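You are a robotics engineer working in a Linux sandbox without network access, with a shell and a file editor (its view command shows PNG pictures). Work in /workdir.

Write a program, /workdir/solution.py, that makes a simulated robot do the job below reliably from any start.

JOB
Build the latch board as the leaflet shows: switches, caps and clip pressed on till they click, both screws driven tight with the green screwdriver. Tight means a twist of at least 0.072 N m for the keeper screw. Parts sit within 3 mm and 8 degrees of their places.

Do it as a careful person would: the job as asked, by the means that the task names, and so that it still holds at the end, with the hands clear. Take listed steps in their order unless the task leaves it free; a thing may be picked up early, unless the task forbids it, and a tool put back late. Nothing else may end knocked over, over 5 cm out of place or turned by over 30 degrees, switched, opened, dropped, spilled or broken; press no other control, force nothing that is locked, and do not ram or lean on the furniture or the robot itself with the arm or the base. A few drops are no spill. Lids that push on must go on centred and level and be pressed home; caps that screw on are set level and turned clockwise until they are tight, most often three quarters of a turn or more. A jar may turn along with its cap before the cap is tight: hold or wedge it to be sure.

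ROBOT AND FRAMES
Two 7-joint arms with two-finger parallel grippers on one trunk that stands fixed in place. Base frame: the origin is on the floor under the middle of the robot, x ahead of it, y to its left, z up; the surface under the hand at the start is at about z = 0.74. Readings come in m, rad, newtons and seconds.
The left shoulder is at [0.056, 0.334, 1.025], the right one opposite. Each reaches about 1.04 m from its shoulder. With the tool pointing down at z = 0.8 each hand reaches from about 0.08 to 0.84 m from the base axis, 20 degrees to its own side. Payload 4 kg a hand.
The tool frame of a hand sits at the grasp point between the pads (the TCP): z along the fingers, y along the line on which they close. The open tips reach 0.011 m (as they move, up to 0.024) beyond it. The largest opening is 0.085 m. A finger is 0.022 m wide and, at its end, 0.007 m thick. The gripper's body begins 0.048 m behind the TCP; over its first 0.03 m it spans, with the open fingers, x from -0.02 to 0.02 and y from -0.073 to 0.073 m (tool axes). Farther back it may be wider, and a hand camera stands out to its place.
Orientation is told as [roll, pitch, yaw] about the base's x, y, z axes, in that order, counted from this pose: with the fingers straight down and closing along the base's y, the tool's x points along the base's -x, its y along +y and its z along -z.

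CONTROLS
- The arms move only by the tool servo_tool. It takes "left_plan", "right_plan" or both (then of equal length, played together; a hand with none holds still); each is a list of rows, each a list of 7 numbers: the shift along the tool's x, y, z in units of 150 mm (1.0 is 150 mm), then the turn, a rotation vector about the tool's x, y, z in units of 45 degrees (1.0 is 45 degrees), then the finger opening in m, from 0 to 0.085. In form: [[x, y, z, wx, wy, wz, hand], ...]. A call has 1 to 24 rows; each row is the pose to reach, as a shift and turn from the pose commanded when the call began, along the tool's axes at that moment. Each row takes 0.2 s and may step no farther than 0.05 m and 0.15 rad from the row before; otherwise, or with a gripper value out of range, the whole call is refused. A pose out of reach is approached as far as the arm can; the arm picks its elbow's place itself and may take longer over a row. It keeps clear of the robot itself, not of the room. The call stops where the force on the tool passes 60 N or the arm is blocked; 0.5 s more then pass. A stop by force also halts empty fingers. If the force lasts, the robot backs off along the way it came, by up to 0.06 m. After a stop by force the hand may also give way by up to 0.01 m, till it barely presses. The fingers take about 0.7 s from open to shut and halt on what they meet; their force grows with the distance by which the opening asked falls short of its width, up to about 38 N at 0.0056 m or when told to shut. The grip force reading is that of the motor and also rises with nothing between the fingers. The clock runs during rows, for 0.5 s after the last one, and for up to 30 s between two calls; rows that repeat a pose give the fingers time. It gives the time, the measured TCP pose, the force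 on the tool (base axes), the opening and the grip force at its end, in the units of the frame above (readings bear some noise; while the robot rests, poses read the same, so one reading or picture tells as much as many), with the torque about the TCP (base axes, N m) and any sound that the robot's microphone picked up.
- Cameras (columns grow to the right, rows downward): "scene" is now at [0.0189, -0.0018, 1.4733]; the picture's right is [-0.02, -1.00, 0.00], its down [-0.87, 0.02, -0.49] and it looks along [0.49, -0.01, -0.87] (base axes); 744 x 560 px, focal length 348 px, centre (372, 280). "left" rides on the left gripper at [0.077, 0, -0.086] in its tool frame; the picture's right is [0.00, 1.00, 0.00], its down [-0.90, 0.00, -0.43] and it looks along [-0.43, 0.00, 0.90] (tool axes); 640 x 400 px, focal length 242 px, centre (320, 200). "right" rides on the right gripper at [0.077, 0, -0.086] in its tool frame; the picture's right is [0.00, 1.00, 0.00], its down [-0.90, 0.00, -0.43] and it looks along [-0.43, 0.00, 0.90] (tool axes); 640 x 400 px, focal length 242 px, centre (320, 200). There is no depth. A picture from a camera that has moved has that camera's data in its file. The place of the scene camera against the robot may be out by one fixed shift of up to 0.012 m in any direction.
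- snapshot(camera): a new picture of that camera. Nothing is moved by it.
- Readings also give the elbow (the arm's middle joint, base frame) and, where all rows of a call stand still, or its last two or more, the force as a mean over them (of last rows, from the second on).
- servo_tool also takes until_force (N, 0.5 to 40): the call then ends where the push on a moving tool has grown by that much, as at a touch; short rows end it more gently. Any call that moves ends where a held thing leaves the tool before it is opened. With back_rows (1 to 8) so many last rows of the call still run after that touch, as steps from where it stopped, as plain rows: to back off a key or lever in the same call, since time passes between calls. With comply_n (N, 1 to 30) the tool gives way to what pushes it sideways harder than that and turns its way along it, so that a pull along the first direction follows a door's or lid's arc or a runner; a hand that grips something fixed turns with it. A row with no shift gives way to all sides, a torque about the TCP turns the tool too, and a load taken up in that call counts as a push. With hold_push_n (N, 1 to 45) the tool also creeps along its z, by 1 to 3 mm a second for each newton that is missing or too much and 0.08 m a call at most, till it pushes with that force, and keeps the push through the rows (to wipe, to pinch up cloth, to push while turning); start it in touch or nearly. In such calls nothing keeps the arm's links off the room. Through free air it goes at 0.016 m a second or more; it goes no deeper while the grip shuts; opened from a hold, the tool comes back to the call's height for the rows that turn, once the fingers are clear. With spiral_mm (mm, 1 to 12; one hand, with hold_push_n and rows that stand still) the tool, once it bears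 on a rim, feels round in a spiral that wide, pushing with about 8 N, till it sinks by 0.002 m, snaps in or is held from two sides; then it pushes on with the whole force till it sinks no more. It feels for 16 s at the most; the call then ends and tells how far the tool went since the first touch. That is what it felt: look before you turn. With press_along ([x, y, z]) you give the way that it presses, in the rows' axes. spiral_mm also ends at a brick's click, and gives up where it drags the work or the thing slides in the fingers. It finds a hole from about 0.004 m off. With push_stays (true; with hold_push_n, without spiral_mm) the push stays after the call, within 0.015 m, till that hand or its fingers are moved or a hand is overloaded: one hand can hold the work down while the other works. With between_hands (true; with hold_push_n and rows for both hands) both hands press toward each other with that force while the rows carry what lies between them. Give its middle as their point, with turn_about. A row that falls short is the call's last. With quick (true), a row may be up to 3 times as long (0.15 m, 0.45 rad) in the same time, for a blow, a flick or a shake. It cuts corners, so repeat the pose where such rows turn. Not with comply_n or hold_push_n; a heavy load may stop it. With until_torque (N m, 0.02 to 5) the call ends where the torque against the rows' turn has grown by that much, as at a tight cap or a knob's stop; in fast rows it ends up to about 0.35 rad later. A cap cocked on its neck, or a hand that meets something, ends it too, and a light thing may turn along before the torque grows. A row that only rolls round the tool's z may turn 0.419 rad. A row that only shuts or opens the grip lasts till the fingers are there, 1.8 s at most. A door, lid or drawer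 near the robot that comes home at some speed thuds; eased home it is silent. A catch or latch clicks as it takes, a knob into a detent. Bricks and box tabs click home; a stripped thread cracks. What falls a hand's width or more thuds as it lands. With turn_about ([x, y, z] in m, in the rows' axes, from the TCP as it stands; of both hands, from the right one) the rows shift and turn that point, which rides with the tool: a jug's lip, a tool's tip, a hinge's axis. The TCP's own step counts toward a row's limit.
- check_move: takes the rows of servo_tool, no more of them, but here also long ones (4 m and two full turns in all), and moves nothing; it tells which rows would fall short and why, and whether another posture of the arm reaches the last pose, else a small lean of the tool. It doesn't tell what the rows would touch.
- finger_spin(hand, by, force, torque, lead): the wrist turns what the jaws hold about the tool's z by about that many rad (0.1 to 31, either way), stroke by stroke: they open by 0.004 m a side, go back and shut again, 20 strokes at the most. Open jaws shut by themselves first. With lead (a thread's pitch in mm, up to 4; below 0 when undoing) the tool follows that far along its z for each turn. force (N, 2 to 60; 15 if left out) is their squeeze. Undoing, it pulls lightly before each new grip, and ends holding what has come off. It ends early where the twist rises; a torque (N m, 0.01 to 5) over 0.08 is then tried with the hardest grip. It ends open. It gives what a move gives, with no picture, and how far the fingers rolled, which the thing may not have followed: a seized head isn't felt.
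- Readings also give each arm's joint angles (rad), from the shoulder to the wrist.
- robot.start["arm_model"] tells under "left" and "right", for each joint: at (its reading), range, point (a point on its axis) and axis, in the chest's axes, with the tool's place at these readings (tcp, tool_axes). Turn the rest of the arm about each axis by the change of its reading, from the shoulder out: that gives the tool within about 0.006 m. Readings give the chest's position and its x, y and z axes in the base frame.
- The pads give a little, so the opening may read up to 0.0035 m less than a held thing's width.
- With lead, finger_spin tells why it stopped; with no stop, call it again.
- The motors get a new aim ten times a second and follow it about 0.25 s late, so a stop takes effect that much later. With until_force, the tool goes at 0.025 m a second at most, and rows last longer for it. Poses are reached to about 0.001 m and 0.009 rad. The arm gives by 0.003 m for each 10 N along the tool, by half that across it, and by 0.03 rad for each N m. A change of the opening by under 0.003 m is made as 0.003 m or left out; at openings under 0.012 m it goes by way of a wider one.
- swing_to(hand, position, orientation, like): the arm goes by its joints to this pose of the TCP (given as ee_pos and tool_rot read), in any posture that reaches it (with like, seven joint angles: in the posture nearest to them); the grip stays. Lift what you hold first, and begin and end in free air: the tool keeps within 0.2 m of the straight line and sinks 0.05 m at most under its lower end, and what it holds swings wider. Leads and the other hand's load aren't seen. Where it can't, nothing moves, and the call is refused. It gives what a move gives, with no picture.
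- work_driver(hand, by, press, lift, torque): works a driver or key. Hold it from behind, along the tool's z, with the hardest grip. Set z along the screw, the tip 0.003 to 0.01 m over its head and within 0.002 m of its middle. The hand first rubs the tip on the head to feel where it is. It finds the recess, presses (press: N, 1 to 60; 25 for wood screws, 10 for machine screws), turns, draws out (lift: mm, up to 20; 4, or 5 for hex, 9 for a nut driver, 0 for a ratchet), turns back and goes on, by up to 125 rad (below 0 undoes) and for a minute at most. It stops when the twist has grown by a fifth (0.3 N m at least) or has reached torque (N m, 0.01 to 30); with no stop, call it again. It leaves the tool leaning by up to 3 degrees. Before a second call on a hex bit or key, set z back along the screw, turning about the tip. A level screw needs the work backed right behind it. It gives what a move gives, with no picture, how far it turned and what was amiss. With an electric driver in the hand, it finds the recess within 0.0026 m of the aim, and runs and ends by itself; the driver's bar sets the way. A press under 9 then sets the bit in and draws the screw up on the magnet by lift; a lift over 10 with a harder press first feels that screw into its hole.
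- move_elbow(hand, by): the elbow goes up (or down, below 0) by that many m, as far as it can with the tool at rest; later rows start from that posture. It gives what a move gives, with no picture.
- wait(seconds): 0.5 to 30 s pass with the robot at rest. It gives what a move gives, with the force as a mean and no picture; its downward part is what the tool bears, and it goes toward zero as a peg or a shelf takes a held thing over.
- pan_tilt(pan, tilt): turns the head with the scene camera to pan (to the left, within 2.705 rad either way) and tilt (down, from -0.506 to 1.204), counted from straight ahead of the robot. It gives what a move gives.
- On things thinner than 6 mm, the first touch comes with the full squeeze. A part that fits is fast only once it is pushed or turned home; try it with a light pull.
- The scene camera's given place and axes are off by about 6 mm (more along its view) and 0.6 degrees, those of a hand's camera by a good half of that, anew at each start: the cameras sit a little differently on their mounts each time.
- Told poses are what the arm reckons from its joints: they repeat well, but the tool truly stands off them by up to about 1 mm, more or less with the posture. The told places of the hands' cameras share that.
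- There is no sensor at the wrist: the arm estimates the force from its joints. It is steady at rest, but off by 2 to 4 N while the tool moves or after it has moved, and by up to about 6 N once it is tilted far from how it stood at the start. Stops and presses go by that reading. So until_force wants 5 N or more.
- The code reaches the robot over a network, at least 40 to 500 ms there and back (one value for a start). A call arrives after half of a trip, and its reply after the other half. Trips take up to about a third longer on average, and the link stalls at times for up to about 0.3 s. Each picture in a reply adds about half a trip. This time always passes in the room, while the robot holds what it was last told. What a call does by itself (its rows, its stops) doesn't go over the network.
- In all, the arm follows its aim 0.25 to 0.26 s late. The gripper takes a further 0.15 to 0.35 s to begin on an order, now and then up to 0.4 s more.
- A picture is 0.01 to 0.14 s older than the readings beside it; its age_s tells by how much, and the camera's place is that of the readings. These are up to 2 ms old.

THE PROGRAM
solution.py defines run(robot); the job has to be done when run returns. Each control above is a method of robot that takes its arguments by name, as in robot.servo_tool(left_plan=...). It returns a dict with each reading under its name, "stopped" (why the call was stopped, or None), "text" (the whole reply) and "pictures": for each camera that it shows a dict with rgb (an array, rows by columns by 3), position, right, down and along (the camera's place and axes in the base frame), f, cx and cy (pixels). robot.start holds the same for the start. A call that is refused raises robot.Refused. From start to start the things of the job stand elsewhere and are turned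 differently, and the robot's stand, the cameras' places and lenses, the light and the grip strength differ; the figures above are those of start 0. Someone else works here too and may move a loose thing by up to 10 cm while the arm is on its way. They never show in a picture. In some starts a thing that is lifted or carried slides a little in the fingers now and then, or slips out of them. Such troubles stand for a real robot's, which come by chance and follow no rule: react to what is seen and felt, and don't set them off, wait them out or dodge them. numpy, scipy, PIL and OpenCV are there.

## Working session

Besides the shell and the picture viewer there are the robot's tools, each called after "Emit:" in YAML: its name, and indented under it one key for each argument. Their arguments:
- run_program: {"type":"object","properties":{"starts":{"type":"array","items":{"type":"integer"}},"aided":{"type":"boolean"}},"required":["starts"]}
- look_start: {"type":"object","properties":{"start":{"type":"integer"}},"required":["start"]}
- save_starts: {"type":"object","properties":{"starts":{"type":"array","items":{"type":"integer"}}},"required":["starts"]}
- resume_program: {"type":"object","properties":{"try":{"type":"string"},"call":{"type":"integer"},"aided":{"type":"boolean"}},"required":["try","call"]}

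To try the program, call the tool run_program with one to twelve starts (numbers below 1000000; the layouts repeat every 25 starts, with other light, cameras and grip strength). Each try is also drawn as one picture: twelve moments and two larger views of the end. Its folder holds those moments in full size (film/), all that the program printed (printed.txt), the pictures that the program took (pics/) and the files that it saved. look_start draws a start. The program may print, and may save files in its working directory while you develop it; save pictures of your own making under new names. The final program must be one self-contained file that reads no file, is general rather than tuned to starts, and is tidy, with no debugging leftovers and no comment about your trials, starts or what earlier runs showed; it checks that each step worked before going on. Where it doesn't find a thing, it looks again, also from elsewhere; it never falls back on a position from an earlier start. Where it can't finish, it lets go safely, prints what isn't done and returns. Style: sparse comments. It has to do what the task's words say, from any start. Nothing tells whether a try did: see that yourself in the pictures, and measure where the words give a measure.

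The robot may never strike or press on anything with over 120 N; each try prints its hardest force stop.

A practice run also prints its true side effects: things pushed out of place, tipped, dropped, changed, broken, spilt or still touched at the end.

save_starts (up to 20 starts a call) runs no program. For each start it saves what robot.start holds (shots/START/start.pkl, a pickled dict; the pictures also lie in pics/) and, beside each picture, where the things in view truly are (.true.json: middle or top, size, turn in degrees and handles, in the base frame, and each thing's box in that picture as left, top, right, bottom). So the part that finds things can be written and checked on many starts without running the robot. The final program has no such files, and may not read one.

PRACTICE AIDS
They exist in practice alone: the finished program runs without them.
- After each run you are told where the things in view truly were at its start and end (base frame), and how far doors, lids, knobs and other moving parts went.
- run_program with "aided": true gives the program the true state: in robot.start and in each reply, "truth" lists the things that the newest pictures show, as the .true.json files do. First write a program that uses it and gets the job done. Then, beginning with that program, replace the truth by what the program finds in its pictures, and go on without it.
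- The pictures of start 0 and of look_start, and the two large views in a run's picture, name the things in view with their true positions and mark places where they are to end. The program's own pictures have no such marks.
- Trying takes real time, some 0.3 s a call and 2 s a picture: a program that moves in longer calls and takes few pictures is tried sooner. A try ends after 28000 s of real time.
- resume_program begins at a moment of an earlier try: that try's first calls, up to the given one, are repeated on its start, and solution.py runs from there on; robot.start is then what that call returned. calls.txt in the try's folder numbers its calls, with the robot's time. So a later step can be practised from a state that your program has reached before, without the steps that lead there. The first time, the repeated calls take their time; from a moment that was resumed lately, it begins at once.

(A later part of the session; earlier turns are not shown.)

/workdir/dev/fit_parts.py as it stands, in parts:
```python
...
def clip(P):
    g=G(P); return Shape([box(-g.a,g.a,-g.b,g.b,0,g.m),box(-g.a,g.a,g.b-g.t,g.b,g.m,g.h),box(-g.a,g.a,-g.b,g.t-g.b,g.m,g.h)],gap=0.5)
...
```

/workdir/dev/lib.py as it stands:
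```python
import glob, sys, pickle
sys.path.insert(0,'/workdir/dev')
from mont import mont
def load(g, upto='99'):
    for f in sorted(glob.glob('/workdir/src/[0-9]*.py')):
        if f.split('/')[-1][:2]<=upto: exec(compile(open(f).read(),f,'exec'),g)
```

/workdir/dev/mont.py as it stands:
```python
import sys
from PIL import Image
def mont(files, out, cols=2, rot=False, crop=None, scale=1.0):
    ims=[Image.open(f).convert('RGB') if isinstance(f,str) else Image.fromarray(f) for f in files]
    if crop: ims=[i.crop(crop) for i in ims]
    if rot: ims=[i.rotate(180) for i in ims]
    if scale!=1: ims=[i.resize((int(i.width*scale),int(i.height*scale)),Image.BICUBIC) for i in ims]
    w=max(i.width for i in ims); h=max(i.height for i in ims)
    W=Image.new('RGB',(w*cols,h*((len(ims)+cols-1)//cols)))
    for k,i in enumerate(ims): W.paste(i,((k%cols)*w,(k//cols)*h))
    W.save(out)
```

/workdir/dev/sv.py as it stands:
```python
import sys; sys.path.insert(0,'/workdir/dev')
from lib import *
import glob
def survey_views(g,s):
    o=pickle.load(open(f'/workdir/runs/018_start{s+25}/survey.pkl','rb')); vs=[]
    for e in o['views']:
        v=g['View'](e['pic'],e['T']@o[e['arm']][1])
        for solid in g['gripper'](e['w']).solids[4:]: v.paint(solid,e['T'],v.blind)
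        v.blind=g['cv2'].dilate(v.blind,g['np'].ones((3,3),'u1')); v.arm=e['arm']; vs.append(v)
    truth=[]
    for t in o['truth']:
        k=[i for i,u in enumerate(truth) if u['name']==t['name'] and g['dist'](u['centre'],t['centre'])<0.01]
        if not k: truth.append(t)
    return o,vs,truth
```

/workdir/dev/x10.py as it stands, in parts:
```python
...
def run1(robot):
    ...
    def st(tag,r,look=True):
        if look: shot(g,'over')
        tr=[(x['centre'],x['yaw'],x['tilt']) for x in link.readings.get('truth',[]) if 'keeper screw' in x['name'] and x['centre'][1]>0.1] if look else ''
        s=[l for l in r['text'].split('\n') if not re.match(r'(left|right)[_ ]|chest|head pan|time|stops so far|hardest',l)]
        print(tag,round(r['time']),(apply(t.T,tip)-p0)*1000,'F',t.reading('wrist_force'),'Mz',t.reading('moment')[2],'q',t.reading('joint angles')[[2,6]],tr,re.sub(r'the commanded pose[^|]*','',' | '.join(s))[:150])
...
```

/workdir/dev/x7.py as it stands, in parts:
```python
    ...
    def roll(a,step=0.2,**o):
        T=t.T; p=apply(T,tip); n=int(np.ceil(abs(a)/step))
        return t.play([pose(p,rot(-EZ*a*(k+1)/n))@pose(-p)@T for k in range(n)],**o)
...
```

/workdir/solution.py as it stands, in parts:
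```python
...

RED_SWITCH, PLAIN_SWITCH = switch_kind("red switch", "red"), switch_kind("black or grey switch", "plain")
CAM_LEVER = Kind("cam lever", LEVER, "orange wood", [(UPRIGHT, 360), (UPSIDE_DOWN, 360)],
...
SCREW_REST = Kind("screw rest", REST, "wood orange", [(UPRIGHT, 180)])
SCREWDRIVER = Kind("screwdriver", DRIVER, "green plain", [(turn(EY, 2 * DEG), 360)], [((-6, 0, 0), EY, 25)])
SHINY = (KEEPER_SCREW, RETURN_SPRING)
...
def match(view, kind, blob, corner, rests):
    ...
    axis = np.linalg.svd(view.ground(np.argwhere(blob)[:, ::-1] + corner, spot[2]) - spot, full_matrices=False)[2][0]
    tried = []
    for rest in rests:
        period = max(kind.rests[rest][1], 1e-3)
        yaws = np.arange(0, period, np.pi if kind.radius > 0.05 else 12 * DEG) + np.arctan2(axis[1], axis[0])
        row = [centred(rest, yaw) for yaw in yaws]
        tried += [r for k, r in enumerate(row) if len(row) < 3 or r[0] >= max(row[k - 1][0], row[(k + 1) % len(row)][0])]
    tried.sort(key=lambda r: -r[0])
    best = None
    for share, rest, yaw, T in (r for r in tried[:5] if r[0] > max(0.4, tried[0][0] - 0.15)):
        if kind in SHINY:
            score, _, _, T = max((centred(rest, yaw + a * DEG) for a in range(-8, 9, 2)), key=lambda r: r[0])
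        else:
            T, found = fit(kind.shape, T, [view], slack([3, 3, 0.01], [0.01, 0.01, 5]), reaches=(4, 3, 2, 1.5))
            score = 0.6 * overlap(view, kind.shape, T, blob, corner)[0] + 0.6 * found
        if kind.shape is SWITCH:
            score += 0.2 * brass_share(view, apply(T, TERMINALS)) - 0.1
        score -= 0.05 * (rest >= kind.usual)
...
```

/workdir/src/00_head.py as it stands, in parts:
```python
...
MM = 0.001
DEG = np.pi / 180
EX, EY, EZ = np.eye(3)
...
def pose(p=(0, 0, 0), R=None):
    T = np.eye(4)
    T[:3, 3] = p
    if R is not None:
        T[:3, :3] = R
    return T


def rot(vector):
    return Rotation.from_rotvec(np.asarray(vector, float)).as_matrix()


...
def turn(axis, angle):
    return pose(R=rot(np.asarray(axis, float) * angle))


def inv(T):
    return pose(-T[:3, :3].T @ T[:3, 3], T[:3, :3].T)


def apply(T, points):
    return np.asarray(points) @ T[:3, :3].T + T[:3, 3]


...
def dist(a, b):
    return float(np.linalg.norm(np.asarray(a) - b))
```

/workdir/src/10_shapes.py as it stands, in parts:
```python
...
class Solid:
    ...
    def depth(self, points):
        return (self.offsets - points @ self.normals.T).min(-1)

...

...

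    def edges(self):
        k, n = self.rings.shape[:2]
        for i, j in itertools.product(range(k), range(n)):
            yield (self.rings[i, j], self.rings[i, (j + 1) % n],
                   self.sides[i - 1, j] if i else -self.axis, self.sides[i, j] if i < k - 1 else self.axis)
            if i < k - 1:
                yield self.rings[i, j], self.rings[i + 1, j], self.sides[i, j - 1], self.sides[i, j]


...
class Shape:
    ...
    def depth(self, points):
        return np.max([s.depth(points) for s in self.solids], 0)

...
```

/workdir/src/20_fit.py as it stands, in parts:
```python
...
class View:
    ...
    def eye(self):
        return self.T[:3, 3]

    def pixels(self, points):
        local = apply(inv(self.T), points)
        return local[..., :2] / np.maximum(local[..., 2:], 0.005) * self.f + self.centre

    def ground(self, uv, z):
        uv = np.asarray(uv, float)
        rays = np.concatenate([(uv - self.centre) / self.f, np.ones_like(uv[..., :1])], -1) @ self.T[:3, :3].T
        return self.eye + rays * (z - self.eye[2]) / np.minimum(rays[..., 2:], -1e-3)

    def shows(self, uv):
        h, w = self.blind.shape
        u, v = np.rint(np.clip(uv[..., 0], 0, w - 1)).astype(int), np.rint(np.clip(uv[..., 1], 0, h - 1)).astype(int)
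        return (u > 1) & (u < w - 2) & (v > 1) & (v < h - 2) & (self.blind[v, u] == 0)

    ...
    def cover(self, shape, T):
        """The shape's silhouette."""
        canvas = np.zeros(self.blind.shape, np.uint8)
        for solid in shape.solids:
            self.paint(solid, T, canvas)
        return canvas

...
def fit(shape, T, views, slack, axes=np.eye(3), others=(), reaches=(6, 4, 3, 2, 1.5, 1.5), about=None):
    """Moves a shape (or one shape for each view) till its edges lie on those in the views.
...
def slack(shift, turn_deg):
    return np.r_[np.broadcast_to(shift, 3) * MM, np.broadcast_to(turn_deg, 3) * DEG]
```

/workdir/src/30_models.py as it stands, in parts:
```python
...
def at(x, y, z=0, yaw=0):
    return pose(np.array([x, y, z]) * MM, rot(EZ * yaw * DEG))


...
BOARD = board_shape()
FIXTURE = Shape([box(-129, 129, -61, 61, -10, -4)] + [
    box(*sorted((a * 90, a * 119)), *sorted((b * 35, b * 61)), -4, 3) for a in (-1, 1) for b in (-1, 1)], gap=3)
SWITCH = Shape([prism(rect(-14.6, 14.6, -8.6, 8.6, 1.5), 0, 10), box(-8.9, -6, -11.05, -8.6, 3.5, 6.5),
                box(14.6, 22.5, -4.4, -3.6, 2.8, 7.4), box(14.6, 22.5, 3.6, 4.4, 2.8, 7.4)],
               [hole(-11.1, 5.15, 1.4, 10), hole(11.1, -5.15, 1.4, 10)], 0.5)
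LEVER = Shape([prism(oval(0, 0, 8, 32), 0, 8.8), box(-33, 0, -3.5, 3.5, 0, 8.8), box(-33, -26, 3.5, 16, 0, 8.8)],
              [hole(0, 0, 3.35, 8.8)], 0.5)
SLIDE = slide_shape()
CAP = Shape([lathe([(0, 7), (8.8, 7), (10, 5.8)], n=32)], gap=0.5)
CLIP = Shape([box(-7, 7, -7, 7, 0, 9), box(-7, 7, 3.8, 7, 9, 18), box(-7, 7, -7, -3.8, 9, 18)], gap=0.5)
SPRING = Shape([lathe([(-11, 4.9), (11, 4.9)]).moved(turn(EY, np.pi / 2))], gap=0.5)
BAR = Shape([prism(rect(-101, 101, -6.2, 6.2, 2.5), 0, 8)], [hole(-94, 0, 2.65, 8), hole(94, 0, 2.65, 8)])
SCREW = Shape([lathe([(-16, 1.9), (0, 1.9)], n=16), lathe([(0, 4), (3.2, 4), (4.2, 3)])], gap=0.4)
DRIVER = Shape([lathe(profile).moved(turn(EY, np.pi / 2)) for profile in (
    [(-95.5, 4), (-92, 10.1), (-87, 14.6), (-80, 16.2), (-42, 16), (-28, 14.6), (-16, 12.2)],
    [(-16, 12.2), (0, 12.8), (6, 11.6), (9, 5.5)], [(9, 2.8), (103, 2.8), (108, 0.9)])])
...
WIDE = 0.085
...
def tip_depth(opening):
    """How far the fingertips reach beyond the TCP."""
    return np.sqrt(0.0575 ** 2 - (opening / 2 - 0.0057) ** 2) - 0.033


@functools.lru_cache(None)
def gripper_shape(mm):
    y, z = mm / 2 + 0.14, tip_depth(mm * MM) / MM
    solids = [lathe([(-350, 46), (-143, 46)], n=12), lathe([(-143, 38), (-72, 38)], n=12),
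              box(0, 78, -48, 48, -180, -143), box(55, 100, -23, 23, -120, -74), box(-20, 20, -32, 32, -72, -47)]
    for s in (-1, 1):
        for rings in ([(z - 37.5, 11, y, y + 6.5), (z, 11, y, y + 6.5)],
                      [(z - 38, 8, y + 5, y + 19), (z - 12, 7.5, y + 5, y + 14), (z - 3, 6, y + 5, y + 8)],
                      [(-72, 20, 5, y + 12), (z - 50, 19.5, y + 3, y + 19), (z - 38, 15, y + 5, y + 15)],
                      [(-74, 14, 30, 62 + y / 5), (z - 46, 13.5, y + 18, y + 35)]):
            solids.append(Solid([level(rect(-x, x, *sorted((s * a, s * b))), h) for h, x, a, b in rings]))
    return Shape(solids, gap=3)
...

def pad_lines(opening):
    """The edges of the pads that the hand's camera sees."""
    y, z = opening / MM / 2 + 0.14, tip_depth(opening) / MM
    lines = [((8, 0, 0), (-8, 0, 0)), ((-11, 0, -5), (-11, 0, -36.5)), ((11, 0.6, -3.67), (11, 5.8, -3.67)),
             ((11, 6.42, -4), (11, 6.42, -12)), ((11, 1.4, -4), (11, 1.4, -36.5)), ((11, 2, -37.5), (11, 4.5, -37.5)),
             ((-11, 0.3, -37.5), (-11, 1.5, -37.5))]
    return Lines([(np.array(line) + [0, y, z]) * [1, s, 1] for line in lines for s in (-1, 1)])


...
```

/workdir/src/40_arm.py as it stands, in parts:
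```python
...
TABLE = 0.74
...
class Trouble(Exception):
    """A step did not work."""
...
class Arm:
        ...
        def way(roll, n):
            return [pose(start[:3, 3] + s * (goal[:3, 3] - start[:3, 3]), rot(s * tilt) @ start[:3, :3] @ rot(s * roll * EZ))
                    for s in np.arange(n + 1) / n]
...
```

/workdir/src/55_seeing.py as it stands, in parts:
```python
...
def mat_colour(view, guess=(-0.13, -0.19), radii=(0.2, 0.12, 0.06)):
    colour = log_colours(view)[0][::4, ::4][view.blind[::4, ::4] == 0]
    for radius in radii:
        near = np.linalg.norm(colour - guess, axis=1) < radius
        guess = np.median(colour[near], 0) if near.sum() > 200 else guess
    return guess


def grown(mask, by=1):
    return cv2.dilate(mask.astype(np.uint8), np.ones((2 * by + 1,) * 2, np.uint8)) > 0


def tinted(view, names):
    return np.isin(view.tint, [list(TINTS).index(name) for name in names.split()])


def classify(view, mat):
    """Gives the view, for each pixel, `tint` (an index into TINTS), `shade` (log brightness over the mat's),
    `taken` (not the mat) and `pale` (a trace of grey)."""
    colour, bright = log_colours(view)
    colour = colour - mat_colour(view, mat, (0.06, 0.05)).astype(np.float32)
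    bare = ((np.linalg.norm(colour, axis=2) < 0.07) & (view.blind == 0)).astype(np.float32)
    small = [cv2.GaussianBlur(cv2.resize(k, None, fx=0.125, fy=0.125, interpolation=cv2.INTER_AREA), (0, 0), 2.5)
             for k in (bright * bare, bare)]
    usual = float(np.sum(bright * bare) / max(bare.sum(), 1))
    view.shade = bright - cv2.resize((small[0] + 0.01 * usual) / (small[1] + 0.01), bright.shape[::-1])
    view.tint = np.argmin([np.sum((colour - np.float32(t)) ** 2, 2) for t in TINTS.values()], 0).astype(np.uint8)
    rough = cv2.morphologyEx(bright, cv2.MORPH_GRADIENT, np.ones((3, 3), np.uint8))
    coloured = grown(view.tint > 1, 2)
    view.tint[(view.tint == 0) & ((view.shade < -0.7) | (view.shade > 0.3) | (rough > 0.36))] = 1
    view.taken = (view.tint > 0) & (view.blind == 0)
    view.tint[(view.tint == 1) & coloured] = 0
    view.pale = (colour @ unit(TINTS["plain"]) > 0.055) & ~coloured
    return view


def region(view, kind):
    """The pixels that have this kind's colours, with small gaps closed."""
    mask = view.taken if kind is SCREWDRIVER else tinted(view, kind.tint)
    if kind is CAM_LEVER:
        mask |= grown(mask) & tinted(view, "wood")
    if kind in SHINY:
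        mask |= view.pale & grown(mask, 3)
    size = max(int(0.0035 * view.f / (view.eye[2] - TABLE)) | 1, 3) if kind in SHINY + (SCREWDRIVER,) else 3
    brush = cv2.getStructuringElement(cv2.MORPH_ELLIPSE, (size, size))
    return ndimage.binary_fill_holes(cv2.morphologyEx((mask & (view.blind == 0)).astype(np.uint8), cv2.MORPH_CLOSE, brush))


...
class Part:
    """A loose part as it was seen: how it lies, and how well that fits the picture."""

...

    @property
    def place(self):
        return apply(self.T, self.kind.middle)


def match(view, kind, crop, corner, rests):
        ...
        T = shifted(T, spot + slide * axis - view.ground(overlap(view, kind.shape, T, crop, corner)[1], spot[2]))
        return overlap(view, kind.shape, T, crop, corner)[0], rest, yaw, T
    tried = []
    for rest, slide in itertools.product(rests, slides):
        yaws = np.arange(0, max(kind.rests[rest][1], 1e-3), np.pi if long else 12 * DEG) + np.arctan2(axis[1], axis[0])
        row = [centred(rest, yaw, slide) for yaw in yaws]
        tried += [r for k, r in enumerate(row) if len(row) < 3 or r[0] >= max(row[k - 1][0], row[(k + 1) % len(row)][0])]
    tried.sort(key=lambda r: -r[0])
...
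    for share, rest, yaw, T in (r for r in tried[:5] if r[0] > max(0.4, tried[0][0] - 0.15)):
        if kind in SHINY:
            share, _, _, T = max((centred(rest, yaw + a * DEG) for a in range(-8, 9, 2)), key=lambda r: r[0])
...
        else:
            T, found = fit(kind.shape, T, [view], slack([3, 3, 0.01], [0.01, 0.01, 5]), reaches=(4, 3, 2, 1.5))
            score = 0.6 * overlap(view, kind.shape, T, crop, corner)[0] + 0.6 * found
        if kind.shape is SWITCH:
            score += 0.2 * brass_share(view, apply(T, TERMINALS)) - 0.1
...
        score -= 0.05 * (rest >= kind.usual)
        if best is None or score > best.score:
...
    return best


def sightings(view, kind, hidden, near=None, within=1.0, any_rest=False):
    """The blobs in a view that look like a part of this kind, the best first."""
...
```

```bash
cd /workdir; python - <<'E'
p='/workdir/src/55_seeing.py'; s=open(p).read()
s=s.replace('> PALE)','> 0.055)').replace('CLOSE *','0.0035 *').replace('score = share + 0.1\n','score = share + (0.15 if kind is RETURN_SPRING else 0.08)\n')
s=s.replace('''        score -= 0.05 * (rest >= kind.usual)
        if best is None or score > best.score:
            best = Part(kind, rest, T, score, float(np.median(view.shade[pixels[:, 1], pixels[:, 0]])))
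''','''        if kind in (BLACK_SWITCH, GREY_SWITCH):
            score -= np.clip((shade + 0.3) * (1 if kind is BLACK_SWITCH else -1), 0, 0.3)
        score -= 0.05 * (rest >= kind.usual)
        if best is None or score > best.score:
            best = Part(kind, rest, T, score)
''').replace('''    best = None
    for share''','''    best, shade = None, np.median(view.shade[pixels[:, 1], pixels[:, 0]])
    for share''')
s=s.replace('''how it lies, how well that fits, and how bright it is."""

    def __init__(self, kind, rest, T, score, shade=0.0):
        self.kind, self.rest, self.T, self.score, self.shade = kind, rest, T, score, shade
''','''how it lies, and how well that fits the picture."""

    def __init__(self, kind, rest, T, score):
        self.kind, self.rest, self.T, self.score = kind, rest, T, score
''')
open(p,'w').write(s)

p='/workdir/src/10_shapes.py'; s=open(p).read()
s=s.replace('''    def edges(self):
''','''    def skin(self, gap):
        """Points all over its surface."""
        ends = np.broadcast_to(self.rings.mean(1, keepdims=True), self.rings.shape)
        rings, points = [ends[0], *self.rings, ends[-1]], []
        for a, b in zip(rings, rings[1:]):
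            for ring in np.linspace(a, b, int(np.linalg.norm(b - a, axis=1).max() / gap) + 2):
                points += [np.linspace(p, q, int(dist(p, q) / gap) + 1, False) for p, q in zip(ring, np.roll(ring, -1, 0))]
        return np.vstack(points)

    def edges(self):
''')
open(p,'w').write(s)

p='/workdir/src/30_models.py'; s=open(p).read()
s=s.replace('''def pad_lines(opening):''','''@functools.lru_cache(None)
def gripper_skin(mm):
    """Close points on the fingers' ends, and sparse ones on the rest."""
    solids = gripper_shape(mm).solids
    ends = np.vstack([s.skin(2 * MM) for s in solids[5:7] + solids[9:11]])
    cut = tip_depth(mm * MM) - 0.022
    rest = np.vstack([s.skin(0.008) for s in solids])
    return ends[ends[:, 2] > cut], rest[rest[:, 2] <= cut]


def pad_lines(opening):''')
open(p,'w').write(s)
E
cat > src/50_kinds.py <<'E'


# ---------------------------------------------------------------- kinds of parts

# Colours as (log red / green, log blue / green), less those of the mat.
TINTS = {"mat": (0, 0), "plain": (0.16, 0.12), "red": (0.98, 0.02), "orange": (0.66, -0.45), "wood": (0.39, -0.27),
         "yellow": (0.34, -0.84), "blue": (-0.17, 0.55), "green": (-0.45, -0.36)}
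UPRIGHT, UPSIDE_DOWN, ON_EDGE, ON_END = np.eye(4), turn(EX, np.pi), turn(EX, -np.pi / 2), turn(EY, np.pi / 2)


class Grip:
    """A way to pinch a part, in mm. lean: how far (degrees) the hand may lean if it is to seat the part from
    this grip; None if the grip only serves to lay the part down another way."""

    def __init__(self, point, axis, width, lean=None):
        self.point, self.axis, self.width, self.lean = np.array(point) * MM, axis, width * MM, lean


class Kind:
    """rests: the ways it can lie, each with the turn after which it looks the same again. It is seated from
    the first of them, and the first `usual` are the likely ones."""

    def __init__(self, name, shape, tint, rests, grips, usual=1):
        self.name, self.shape, self.tint, self.grips, self.usual = name, shape, tint, grips, usual
        self.rests = []
        for T, period in rests:
            corners = apply(T, shape.corners)
            low, high = corners.min(0), corners.max(0)
            self.rests.append((pose(-np.r_[(low + high)[:2] / 2, low[2]]) @ T, period * DEG))
        self.middle = (shape.corners.min(0) + shape.corners.max(0)) / 2
        self.radius = float(np.linalg.norm(shape.corners - self.middle, axis=1).max())

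    def lying(self, rest, x, y, yaw):
        return pose([x, y, TABLE], rot(EZ * yaw)) @ self.rests[rest][0]


def switch_kind(name, tint):
    return Kind(name, SWITCH, tint, [(UPRIGHT, 360), (UPSIDE_DOWN, 360), (ON_EDGE, 360)],
                [Grip((6.5, 0, 5), EY, 17.2, 30), Grip((0, 0, 5), EZ, 10)])


BLACK_SWITCH, GREY_SWITCH = switch_kind("black switch", "plain"), switch_kind("grey switch", "plain")
RED_SWITCH = switch_kind("red switch", "red")
CAM_LEVER = Kind("cam lever", LEVER, "orange", [(UPRIGHT, 360), (UPSIDE_DOWN, 360), (ON_EDGE @ UPSIDE_DOWN, 360)],
                 [Grip((-12.5, 2, 4.4), EX, 41, 25), Grip((0, 0, 4.4), EY, 16), Grip((-14, 0, 4.4), EZ, 8.8)])
LATCH_SLIDE = Kind("latch slide", SLIDE, "plain", [(UPRIGHT, 360), (UPSIDE_DOWN, 360), (ON_EDGE, 360)],
                   [Grip((x, 0, 4.5), EY, 16, 30) for x in (0, -20, 15)] + [Grip((0, 0, 4.5), EZ, 9)])
PUSH_CAP = Kind("cap", CAP, "blue", [(UPRIGHT, 0), (ON_END, 360), (UPSIDE_DOWN, 0)], [Grip((0, 0, 5), EY, 14, 25)])
WIRE_CLIP = Kind("clip", CLIP, "green", [(UPRIGHT, 180), (ON_END, 360), (ON_EDGE, 360), (UPSIDE_DOWN, 180)],
                 [Grip((0, 0, 9), EX, 14, 25), Grip((0, 0, 9), EY, 14, 25)], usual=3)
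RETURN_SPRING = Kind("spring", SPRING, "plain", [(UPRIGHT, 180)], [Grip((0, 0, 0), EY, 9.7, 25)])
KEEPER_BAR = Kind("keeper bar", BAR, "yellow", [(UPRIGHT, 180), (ON_EDGE, 180)],
                  [Grip((x, 0, 4), EY, 12.4, 30) for x in (0, -30, 30)] + [Grip((x, 0, 4), EY, 12.4) for x in (-60, 60)]
                  + [Grip((0, 0, 4), EZ, 8)])
KEEPER_SCREW = Kind("screw", SCREW, "plain", [(turn(EY, 81 * DEG), 360), (UPSIDE_DOWN, 0)], [Grip((0, 0, 2), EY, 8, 7)])
SCREWDRIVER = Kind("screwdriver", DRIVER, "green", [(turn(EY, 2 * DEG), 360)], [Grip((-6, 0, 0), EY, 25, 12)])
KINDS = (BLACK_SWITCH, RED_SWITCH, GREY_SWITCH, CAM_LEVER, LATCH_SLIDE, PUSH_CAP, WIRE_CLIP, RETURN_SPRING, KEEPER_BAR,
         KEEPER_SCREW, SCREWDRIVER)
SHINY = (KEEPER_SCREW, RETURN_SPRING)
TERMINALS = np.array([(x, y, 6) for x in (18, 20, 22) for y in (-4, 4)]) * MM
E
cat > src/60_bench.py <<'E'


# ---------------------------------------------------------------- the bench

CORNER, CELL, CELLS = np.array([0.24, -0.75]), 0.003, (260, 500)
CREDIBLE = 0.66


class Relief:
    """The height of whatever stands on the table, mm by mm."""

    def __init__(self, heights, things):
        self.fine = cv2.resize(heights, None, fx=CELL / MM, fy=CELL / MM, interpolation=cv2.INTER_NEAREST)
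        solids = [(apply(T, solid.corners), margin) for shape, T, margin in things for solid in shape.solids]
        for corners, margin in solids:
            hull = cv2.convexHull(np.stack(self.index(corners)[::-1], 1).astype(np.int32))
            u, v, w, h = np.array(cv2.boundingRect(hull)) + [-4, -4, 8, 8]
            patch = self.fine[max(v, 0):v + h, max(u, 0):u + w]
            mask = cv2.fillConvexPoly(np.zeros(patch.shape, np.uint8), hull - [max(u, 0), max(v, 0)], 1)
            np.maximum(patch, corners[:, 2].max() * grown(mask, margin), out=patch)
        self.coarse = cv2.dilate(self.fine, np.ones((9, 9), np.uint8)) + 2 * MM

    def index(self, points):
        index = ((points[..., :2] - CORNER + CELL / 2) / MM).astype(int)
        return tuple(np.clip(index[..., k], 0, n - 1) for k, n in enumerate(self.fine.shape))

    def room(self, T, opening, load=None):
        """How far the hand, with the points of its load, may sink from this pose."""
        ends, rest = gripper_skin(int(round(min(opening, WIDE) / MM)))
        ends, rest = apply(T, ends), apply(T, rest if load is None else np.vstack([rest, load]))
        return min((ends[:, 2] - self.fine[self.index(ends)]).min(), (rest[:, 2] - self.coarse[self.index(rest)]).min())


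class Bench:
    """What is known of the table: the board, the loose and the seated parts, and what else is in the way."""

    def __init__(self):
        self.cells = np.dstack([*(np.indices(CELLS) * CELL + CORNER[:, None, None]), np.full(CELLS, TABLE)])
        self.board, self.fixture, self.tape = None, None, None
        self.loose, self.seated = [], []
        self.big = self.clutter = np.zeros(CELLS, bool)
        self.heights = np.full(CELLS, TABLE, np.float32)

    def cell(self, points):
        index = np.rint((points[..., :2] - CORNER) / CELL).astype(int)
        return tuple(np.clip(index[..., k], 0, n - 1) for k, n in enumerate(CELLS))

    def footprint(self, shape, T, margin):
        mask = np.zeros(CELLS, np.uint8)
        for solid in shape.solids:
            cv2.fillConvexPoly(mask, cv2.convexHull(np.stack(self.cell(apply(T, solid.corners))[::-1], 1).astype(np.int32)), 1)
        return grown(mask, margin)

    def chart(self, views):
        """Takes stock of the table from views all over it."""
        seen, bare, yellow = (np.zeros(CELLS, bool) for _ in range(3))
        for view in views:
            uv = view.pixels(self.cells)
            shown = view.shows(uv) & (np.linalg.norm(self.cells - view.eye, axis=2) < 0.45)
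            u, v = np.rint(uv[shown]).astype(int).T
            seen |= shown
            bare[shown] |= ~view.taken[v, u]
            yellow[shown] |= tinted(view, "yellow")[v, u]
        taken, yellow = seen & ~bare, yellow & ~bare
        bulky = ndimage.binary_opening(ndimage.binary_fill_holes(taken & ~grown(yellow)), np.ones((17, 17)))
        if self.board is None:
            self.find_board(views, bulky)
        local = apply(inv(self.fixture), self.cells)
        counts, edges = np.histogram(local[yellow][:, 0], np.arange(-0.8, -0.2, CELL))
        if counts.max() * CELL > 0.25:
            self.tape = float(np.mean(edges[:-1][counts > counts.max() / 2])) + CELL / 2
            taken &= np.abs(local[..., 0] - self.tape) > 0.014
        fixture = self.footprint(FIXTURE, self.fixture, 3)
        behind = np.cumsum(np.maximum.accumulate(bulky & (local[..., 1] > 0.11), 0), 0)
        self.big = (bulky & ~fixture) | (behind > 0)
        leaflet = np.minimum(2.1 * CELL * ndimage.maximum_filter(behind, 5), 0.3)
        self.heights = np.float32(TABLE + np.maximum(leaflet, 0.045 * (self.big & (behind == 0))))
        self.clutter, self.loose = taken & ~fixture & ~grown(self.big, 2), []
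        self.take_in([part for view in views for kind in KINDS for part in self.spot(view, kind)])

    def find_board(self, views, bulky):
        labels, count = ndimage.label(bulky)
        fits = []
        for label in range(1, count + 1):
            centre, size, angle = cv2.minAreaRect(self.cells[labels == label][:, :2].astype(np.float32) / MM)
            if abs(max(size) - 258) + abs(min(size) - 122) < 60:
                start = at(*centre, TABLE / MM + 10, angle + 90 * (size[0] < size[1]))
                near = sorted(views, key=lambda v: dist(v.ground(v.centre, TABLE), start[:3, 3]))[:4]
                for half in (0, np.pi):
                    T, _ = fit(FIXTURE, start @ turn(EZ, half), near, slack([4, 4, 0.1], [0.01, 0.01, 2]))
                    fits.append(fit(BOARD, T, near, slack([3, 3, 0.3], [0.02, 0.02, 1])) + (T,))
        if not any(found > 0.3 for _, found, _ in fits):
            raise Trouble("the board was not found")
        self.board, _, self.fixture = max(fits, key=lambda f: f[1])

    def spot(self, view, kind, near=None, within=1.0, any_rest=False):
        """The loose parts of this kind that a view shows on this side of the tape."""
        if not hasattr(view, "table"):
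            view.table = view.ground(np.dstack(np.indices(view.blind.shape)[::-1]), TABLE)
            covers = [view.cover(shape, T) for shape, T, _ in self.mounted()]
            view.hidden = grown(np.any(covers + [self.big[self.cell(view.table)]], 0))
        hidden, tape = view.hidden, -1.0 if self.tape is None else self.tape
        if kind is KEEPER_BAR:
            hidden = hidden | (np.abs(apply(inv(self.fixture), view.table)[..., 0] - tape) < 0.011)
        return [part for part in sightings(view, kind, hidden, near, within, any_rest)
                if part.score > CREDIBLE and apply(inv(self.fixture), part.place)[0] > tape - 0.035]

    def take_in(self, parts):
        """Notes the best reading of each thing seen, in place of what was thought to lie there."""
        kept = []
        for part in sorted(parts, key=lambda p: -p.score - p.kind.radius):
            if not any(self.clash(part, other) for other in kept):
                kept.append(part)
                self.clutter = self.clutter & ~self.footprint(part.kind.shape, part.T, 3)
        self.loose = [old for old in self.loose if not any(self.clash(old, part) for part in kept)] + kept

    @staticmethod
    def clash(a, b):
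        return dist(a.place, b.place) < (0.6 * a.kind.radius + 0.002 if a.kind is b.kind else 0.007) or any(
            q.kind.shape.depth(apply(inv(q.T), p.place)) > -MM for p, q in ((a, b), (b, a)))

    def unexplained(self):
        """Where small things lie that no view has made out."""
        labels, count = ndimage.label(self.clutter, np.ones((3, 3)))
        spots = [self.cells[labels == label] for label in range(1, count + 1)]
        return [s.mean(0) for s in spots if len(s) > 2]

    def mounted(self):
        return [(FIXTURE, self.fixture, 1), (BOARD, self.board, 0)] + [
            (shape, self.board @ local, 0) for shape, local in self.seated]

    def relief(self, without=None):
        clutter = grown(ndimage.binary_opening(self.clutter, np.ones((2, 2))), 0)
        return Relief(np.maximum(self.heights, np.float32(TABLE + 0.02) * clutter),
                      self.mounted() + [(p.kind.shape, p.T, 2) for p in self.loose if p is not without])

    def free_spot(self, kind, without=None):
        """A place within easy reach of both arms with room all round it."""
        taken = self.relief(without).fine[1::3, 1::3] > TABLE + MM
        room = np.minimum(ndimage.distance_transform_edt(~taken) * CELL, kind.radius + 0.06)
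        x, y = self.cells[..., 0], self.cells[..., 1]
        merit = room - 0.1 * np.hypot(1.5 * (x - 0.47), y) - (x < 0.34)
        return self.cells[np.unravel_index(np.argmax(merit), CELLS)]
E
cat > /tmp/t.py <<'E'
import sys,time; sys.path.insert(0,'/workdir/dev')
from sv import *
load(globals(),'60')
np.set_printoptions(precision=2,suppress=True,linewidth=200)
NAME={'black switch':'black microswitch','red switch':'red microswitch','grey switch':'grey microswitch','cap':'push cap','clip':'wire clip','spring':'return spring','screw':'keeper screw','screwdriver':'green screwdriver'}
for s in map(int,sys.argv[1:]):
    o,vs,truth=survey_views(globals(),s); t0=time.time()
    for arm in ('left','right'):
        own=[v for v in vs if v.arm==arm]; mat=np.median([mat_colour(v) for v in own],0)
        for v in own: classify(v,mat)
    b=Bench(); b.chart(vs); msg=[]; used=[]
    for p in b.loose:
        t=min(truth,key=lambda t:dist(t['centre'][:2],p.place[:2])); d=dist(t['centre'][:2],p.place[:2])
        if t['name']!=NAME.get(p.kind.name,p.kind.name) or d>0.006 or any(t is u for u in used): msg.append(f"FALSE {p.kind.name} {p.score:.2f} at {p.place[:2]} ({t['name']} {d*1000:.0f})")
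        else: used.append(t)
    for t in truth:
        if t['name'] in [NAME.get(k.name,k.name) for k in KINDS] and not any(t is u for u in used): msg.append(f"MISSED {t['name']} {t['centre'][:2]}")
    print(s,round(time.time()-t0,1),'tape',b.tape and round(b.tape,3),len(b.loose),'min',min((round(p.score,2),p.kind.name) for p in b.loose),'spots',len(b.unexplained()),*msg,sep=' | ',flush=True)
    r=b.relief(); im=np.clip((r.fine-TABLE)/0.05,0,1)**.5*255; im=cv2.cvtColor(im.astype('u1'),cv2.COLOR_GRAY2RGB)
    f=b.free_spot(WIRE_CLIP); cv2.circle(im,tuple(int(k) for k in r.index(f)[::-1]),8,(255,0,0),-1)
    for f in b.unexplained(): cv2.circle(im,tuple(int(k) for k in r.index(f)[::-1]),8,(0,255,0),2)
    cv2.imwrite(f'/tmp/rel{s}.png',im[::-1,::-1,::-1])
    pickle.dump(dict(board=b.board,fixture=b.fixture,tape=b.tape,big=b.big,clutter=b.clutter,heights=b.heights,loose=[(p.kind.name,p.rest,p.T,p.score) for p in b.loose],start=o['start']),open(f'/tmp/bench{s}.pkl','wb'))
E
export OMP_NUM_THREADS=1; python /tmp/t.py 0 1 2 3 4 5 > /tmp/o1 2>&1 & python /tmp/t.py 6 7 8 9 10 11 > /tmp/o2 2>&1; wait; cat /tmp/o1 /tmp/o2
```

```text
0 | 6.9 | tape | -0.348 | 16 | min | (np.float64(0.8), 'screwdriver') | spots | 19
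1 | 7.2 | tape | -0.35 | 16 | min | (np.float64(0.67), 'screw') | spots | 15
2 | 6.6 | tape | -0.348 | 16 | min | (np.float64(0.76), 'screwdriver') | spots | 21
3 | 6.5 | tape | -0.351 | 16 | min | (np.float64(0.78), 'screwdriver') | spots | 20
4 | 6.5 | tape | -0.35 | 15 | min | (np.float64(0.84), 'screwdriver') | spots | 18 | MISSED keeper screw [0.783, -0.077]
5 | 7.4 | tape | -0.35 | 17 | min | (np.float64(0.67), 'screwdriver') | spots | 17 | FALSE screwdriver 0.67 at [ 0.61 -0.26] (screw rest 64)
6 | 7.8 | tape | -0.351 | 16 | min | (np.float64(0.82), 'screwdriver') | spots | 17
7 | 6.8 | tape | -0.35 | 17 | min | (np.float64(0.68), 'screw') | spots | 21 | FALSE keeper bar 0.85 at [ 0.82 -0.24] (keeper bar 13) | FALSE screw 0.68 at [ 0.88 -0.01] (push cap 66) | MISSED keeper bar [0.812, -0.249]
8 | 7.1 | tape | -0.351 | 16 | min | (np.float64(0.76), 'screwdriver') | spots | 19
9 | 6.5 | tape | -0.348 | 16 | min | (np.float64(0.82), 'screwdriver') | spots | 17
10 | 7.1 | tape | -0.35 | 16 | min | (np.float64(0.77), 'clip') | spots | 18
11 | 7.3 | tape | -0.351 | 16 | min | (np.float64(0.78), 'clip') | spots | 16
```

```bash
cd /workdir; python - <<'E'
import sys; sys.path.insert(0,'dev')
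from mont import mont
mont([f'/tmp/rel{s}.png' for s in (1,4,6,7)],'/tmp/m.png',cols=2,scale=0.6)
E
```

```text
(no output)
```

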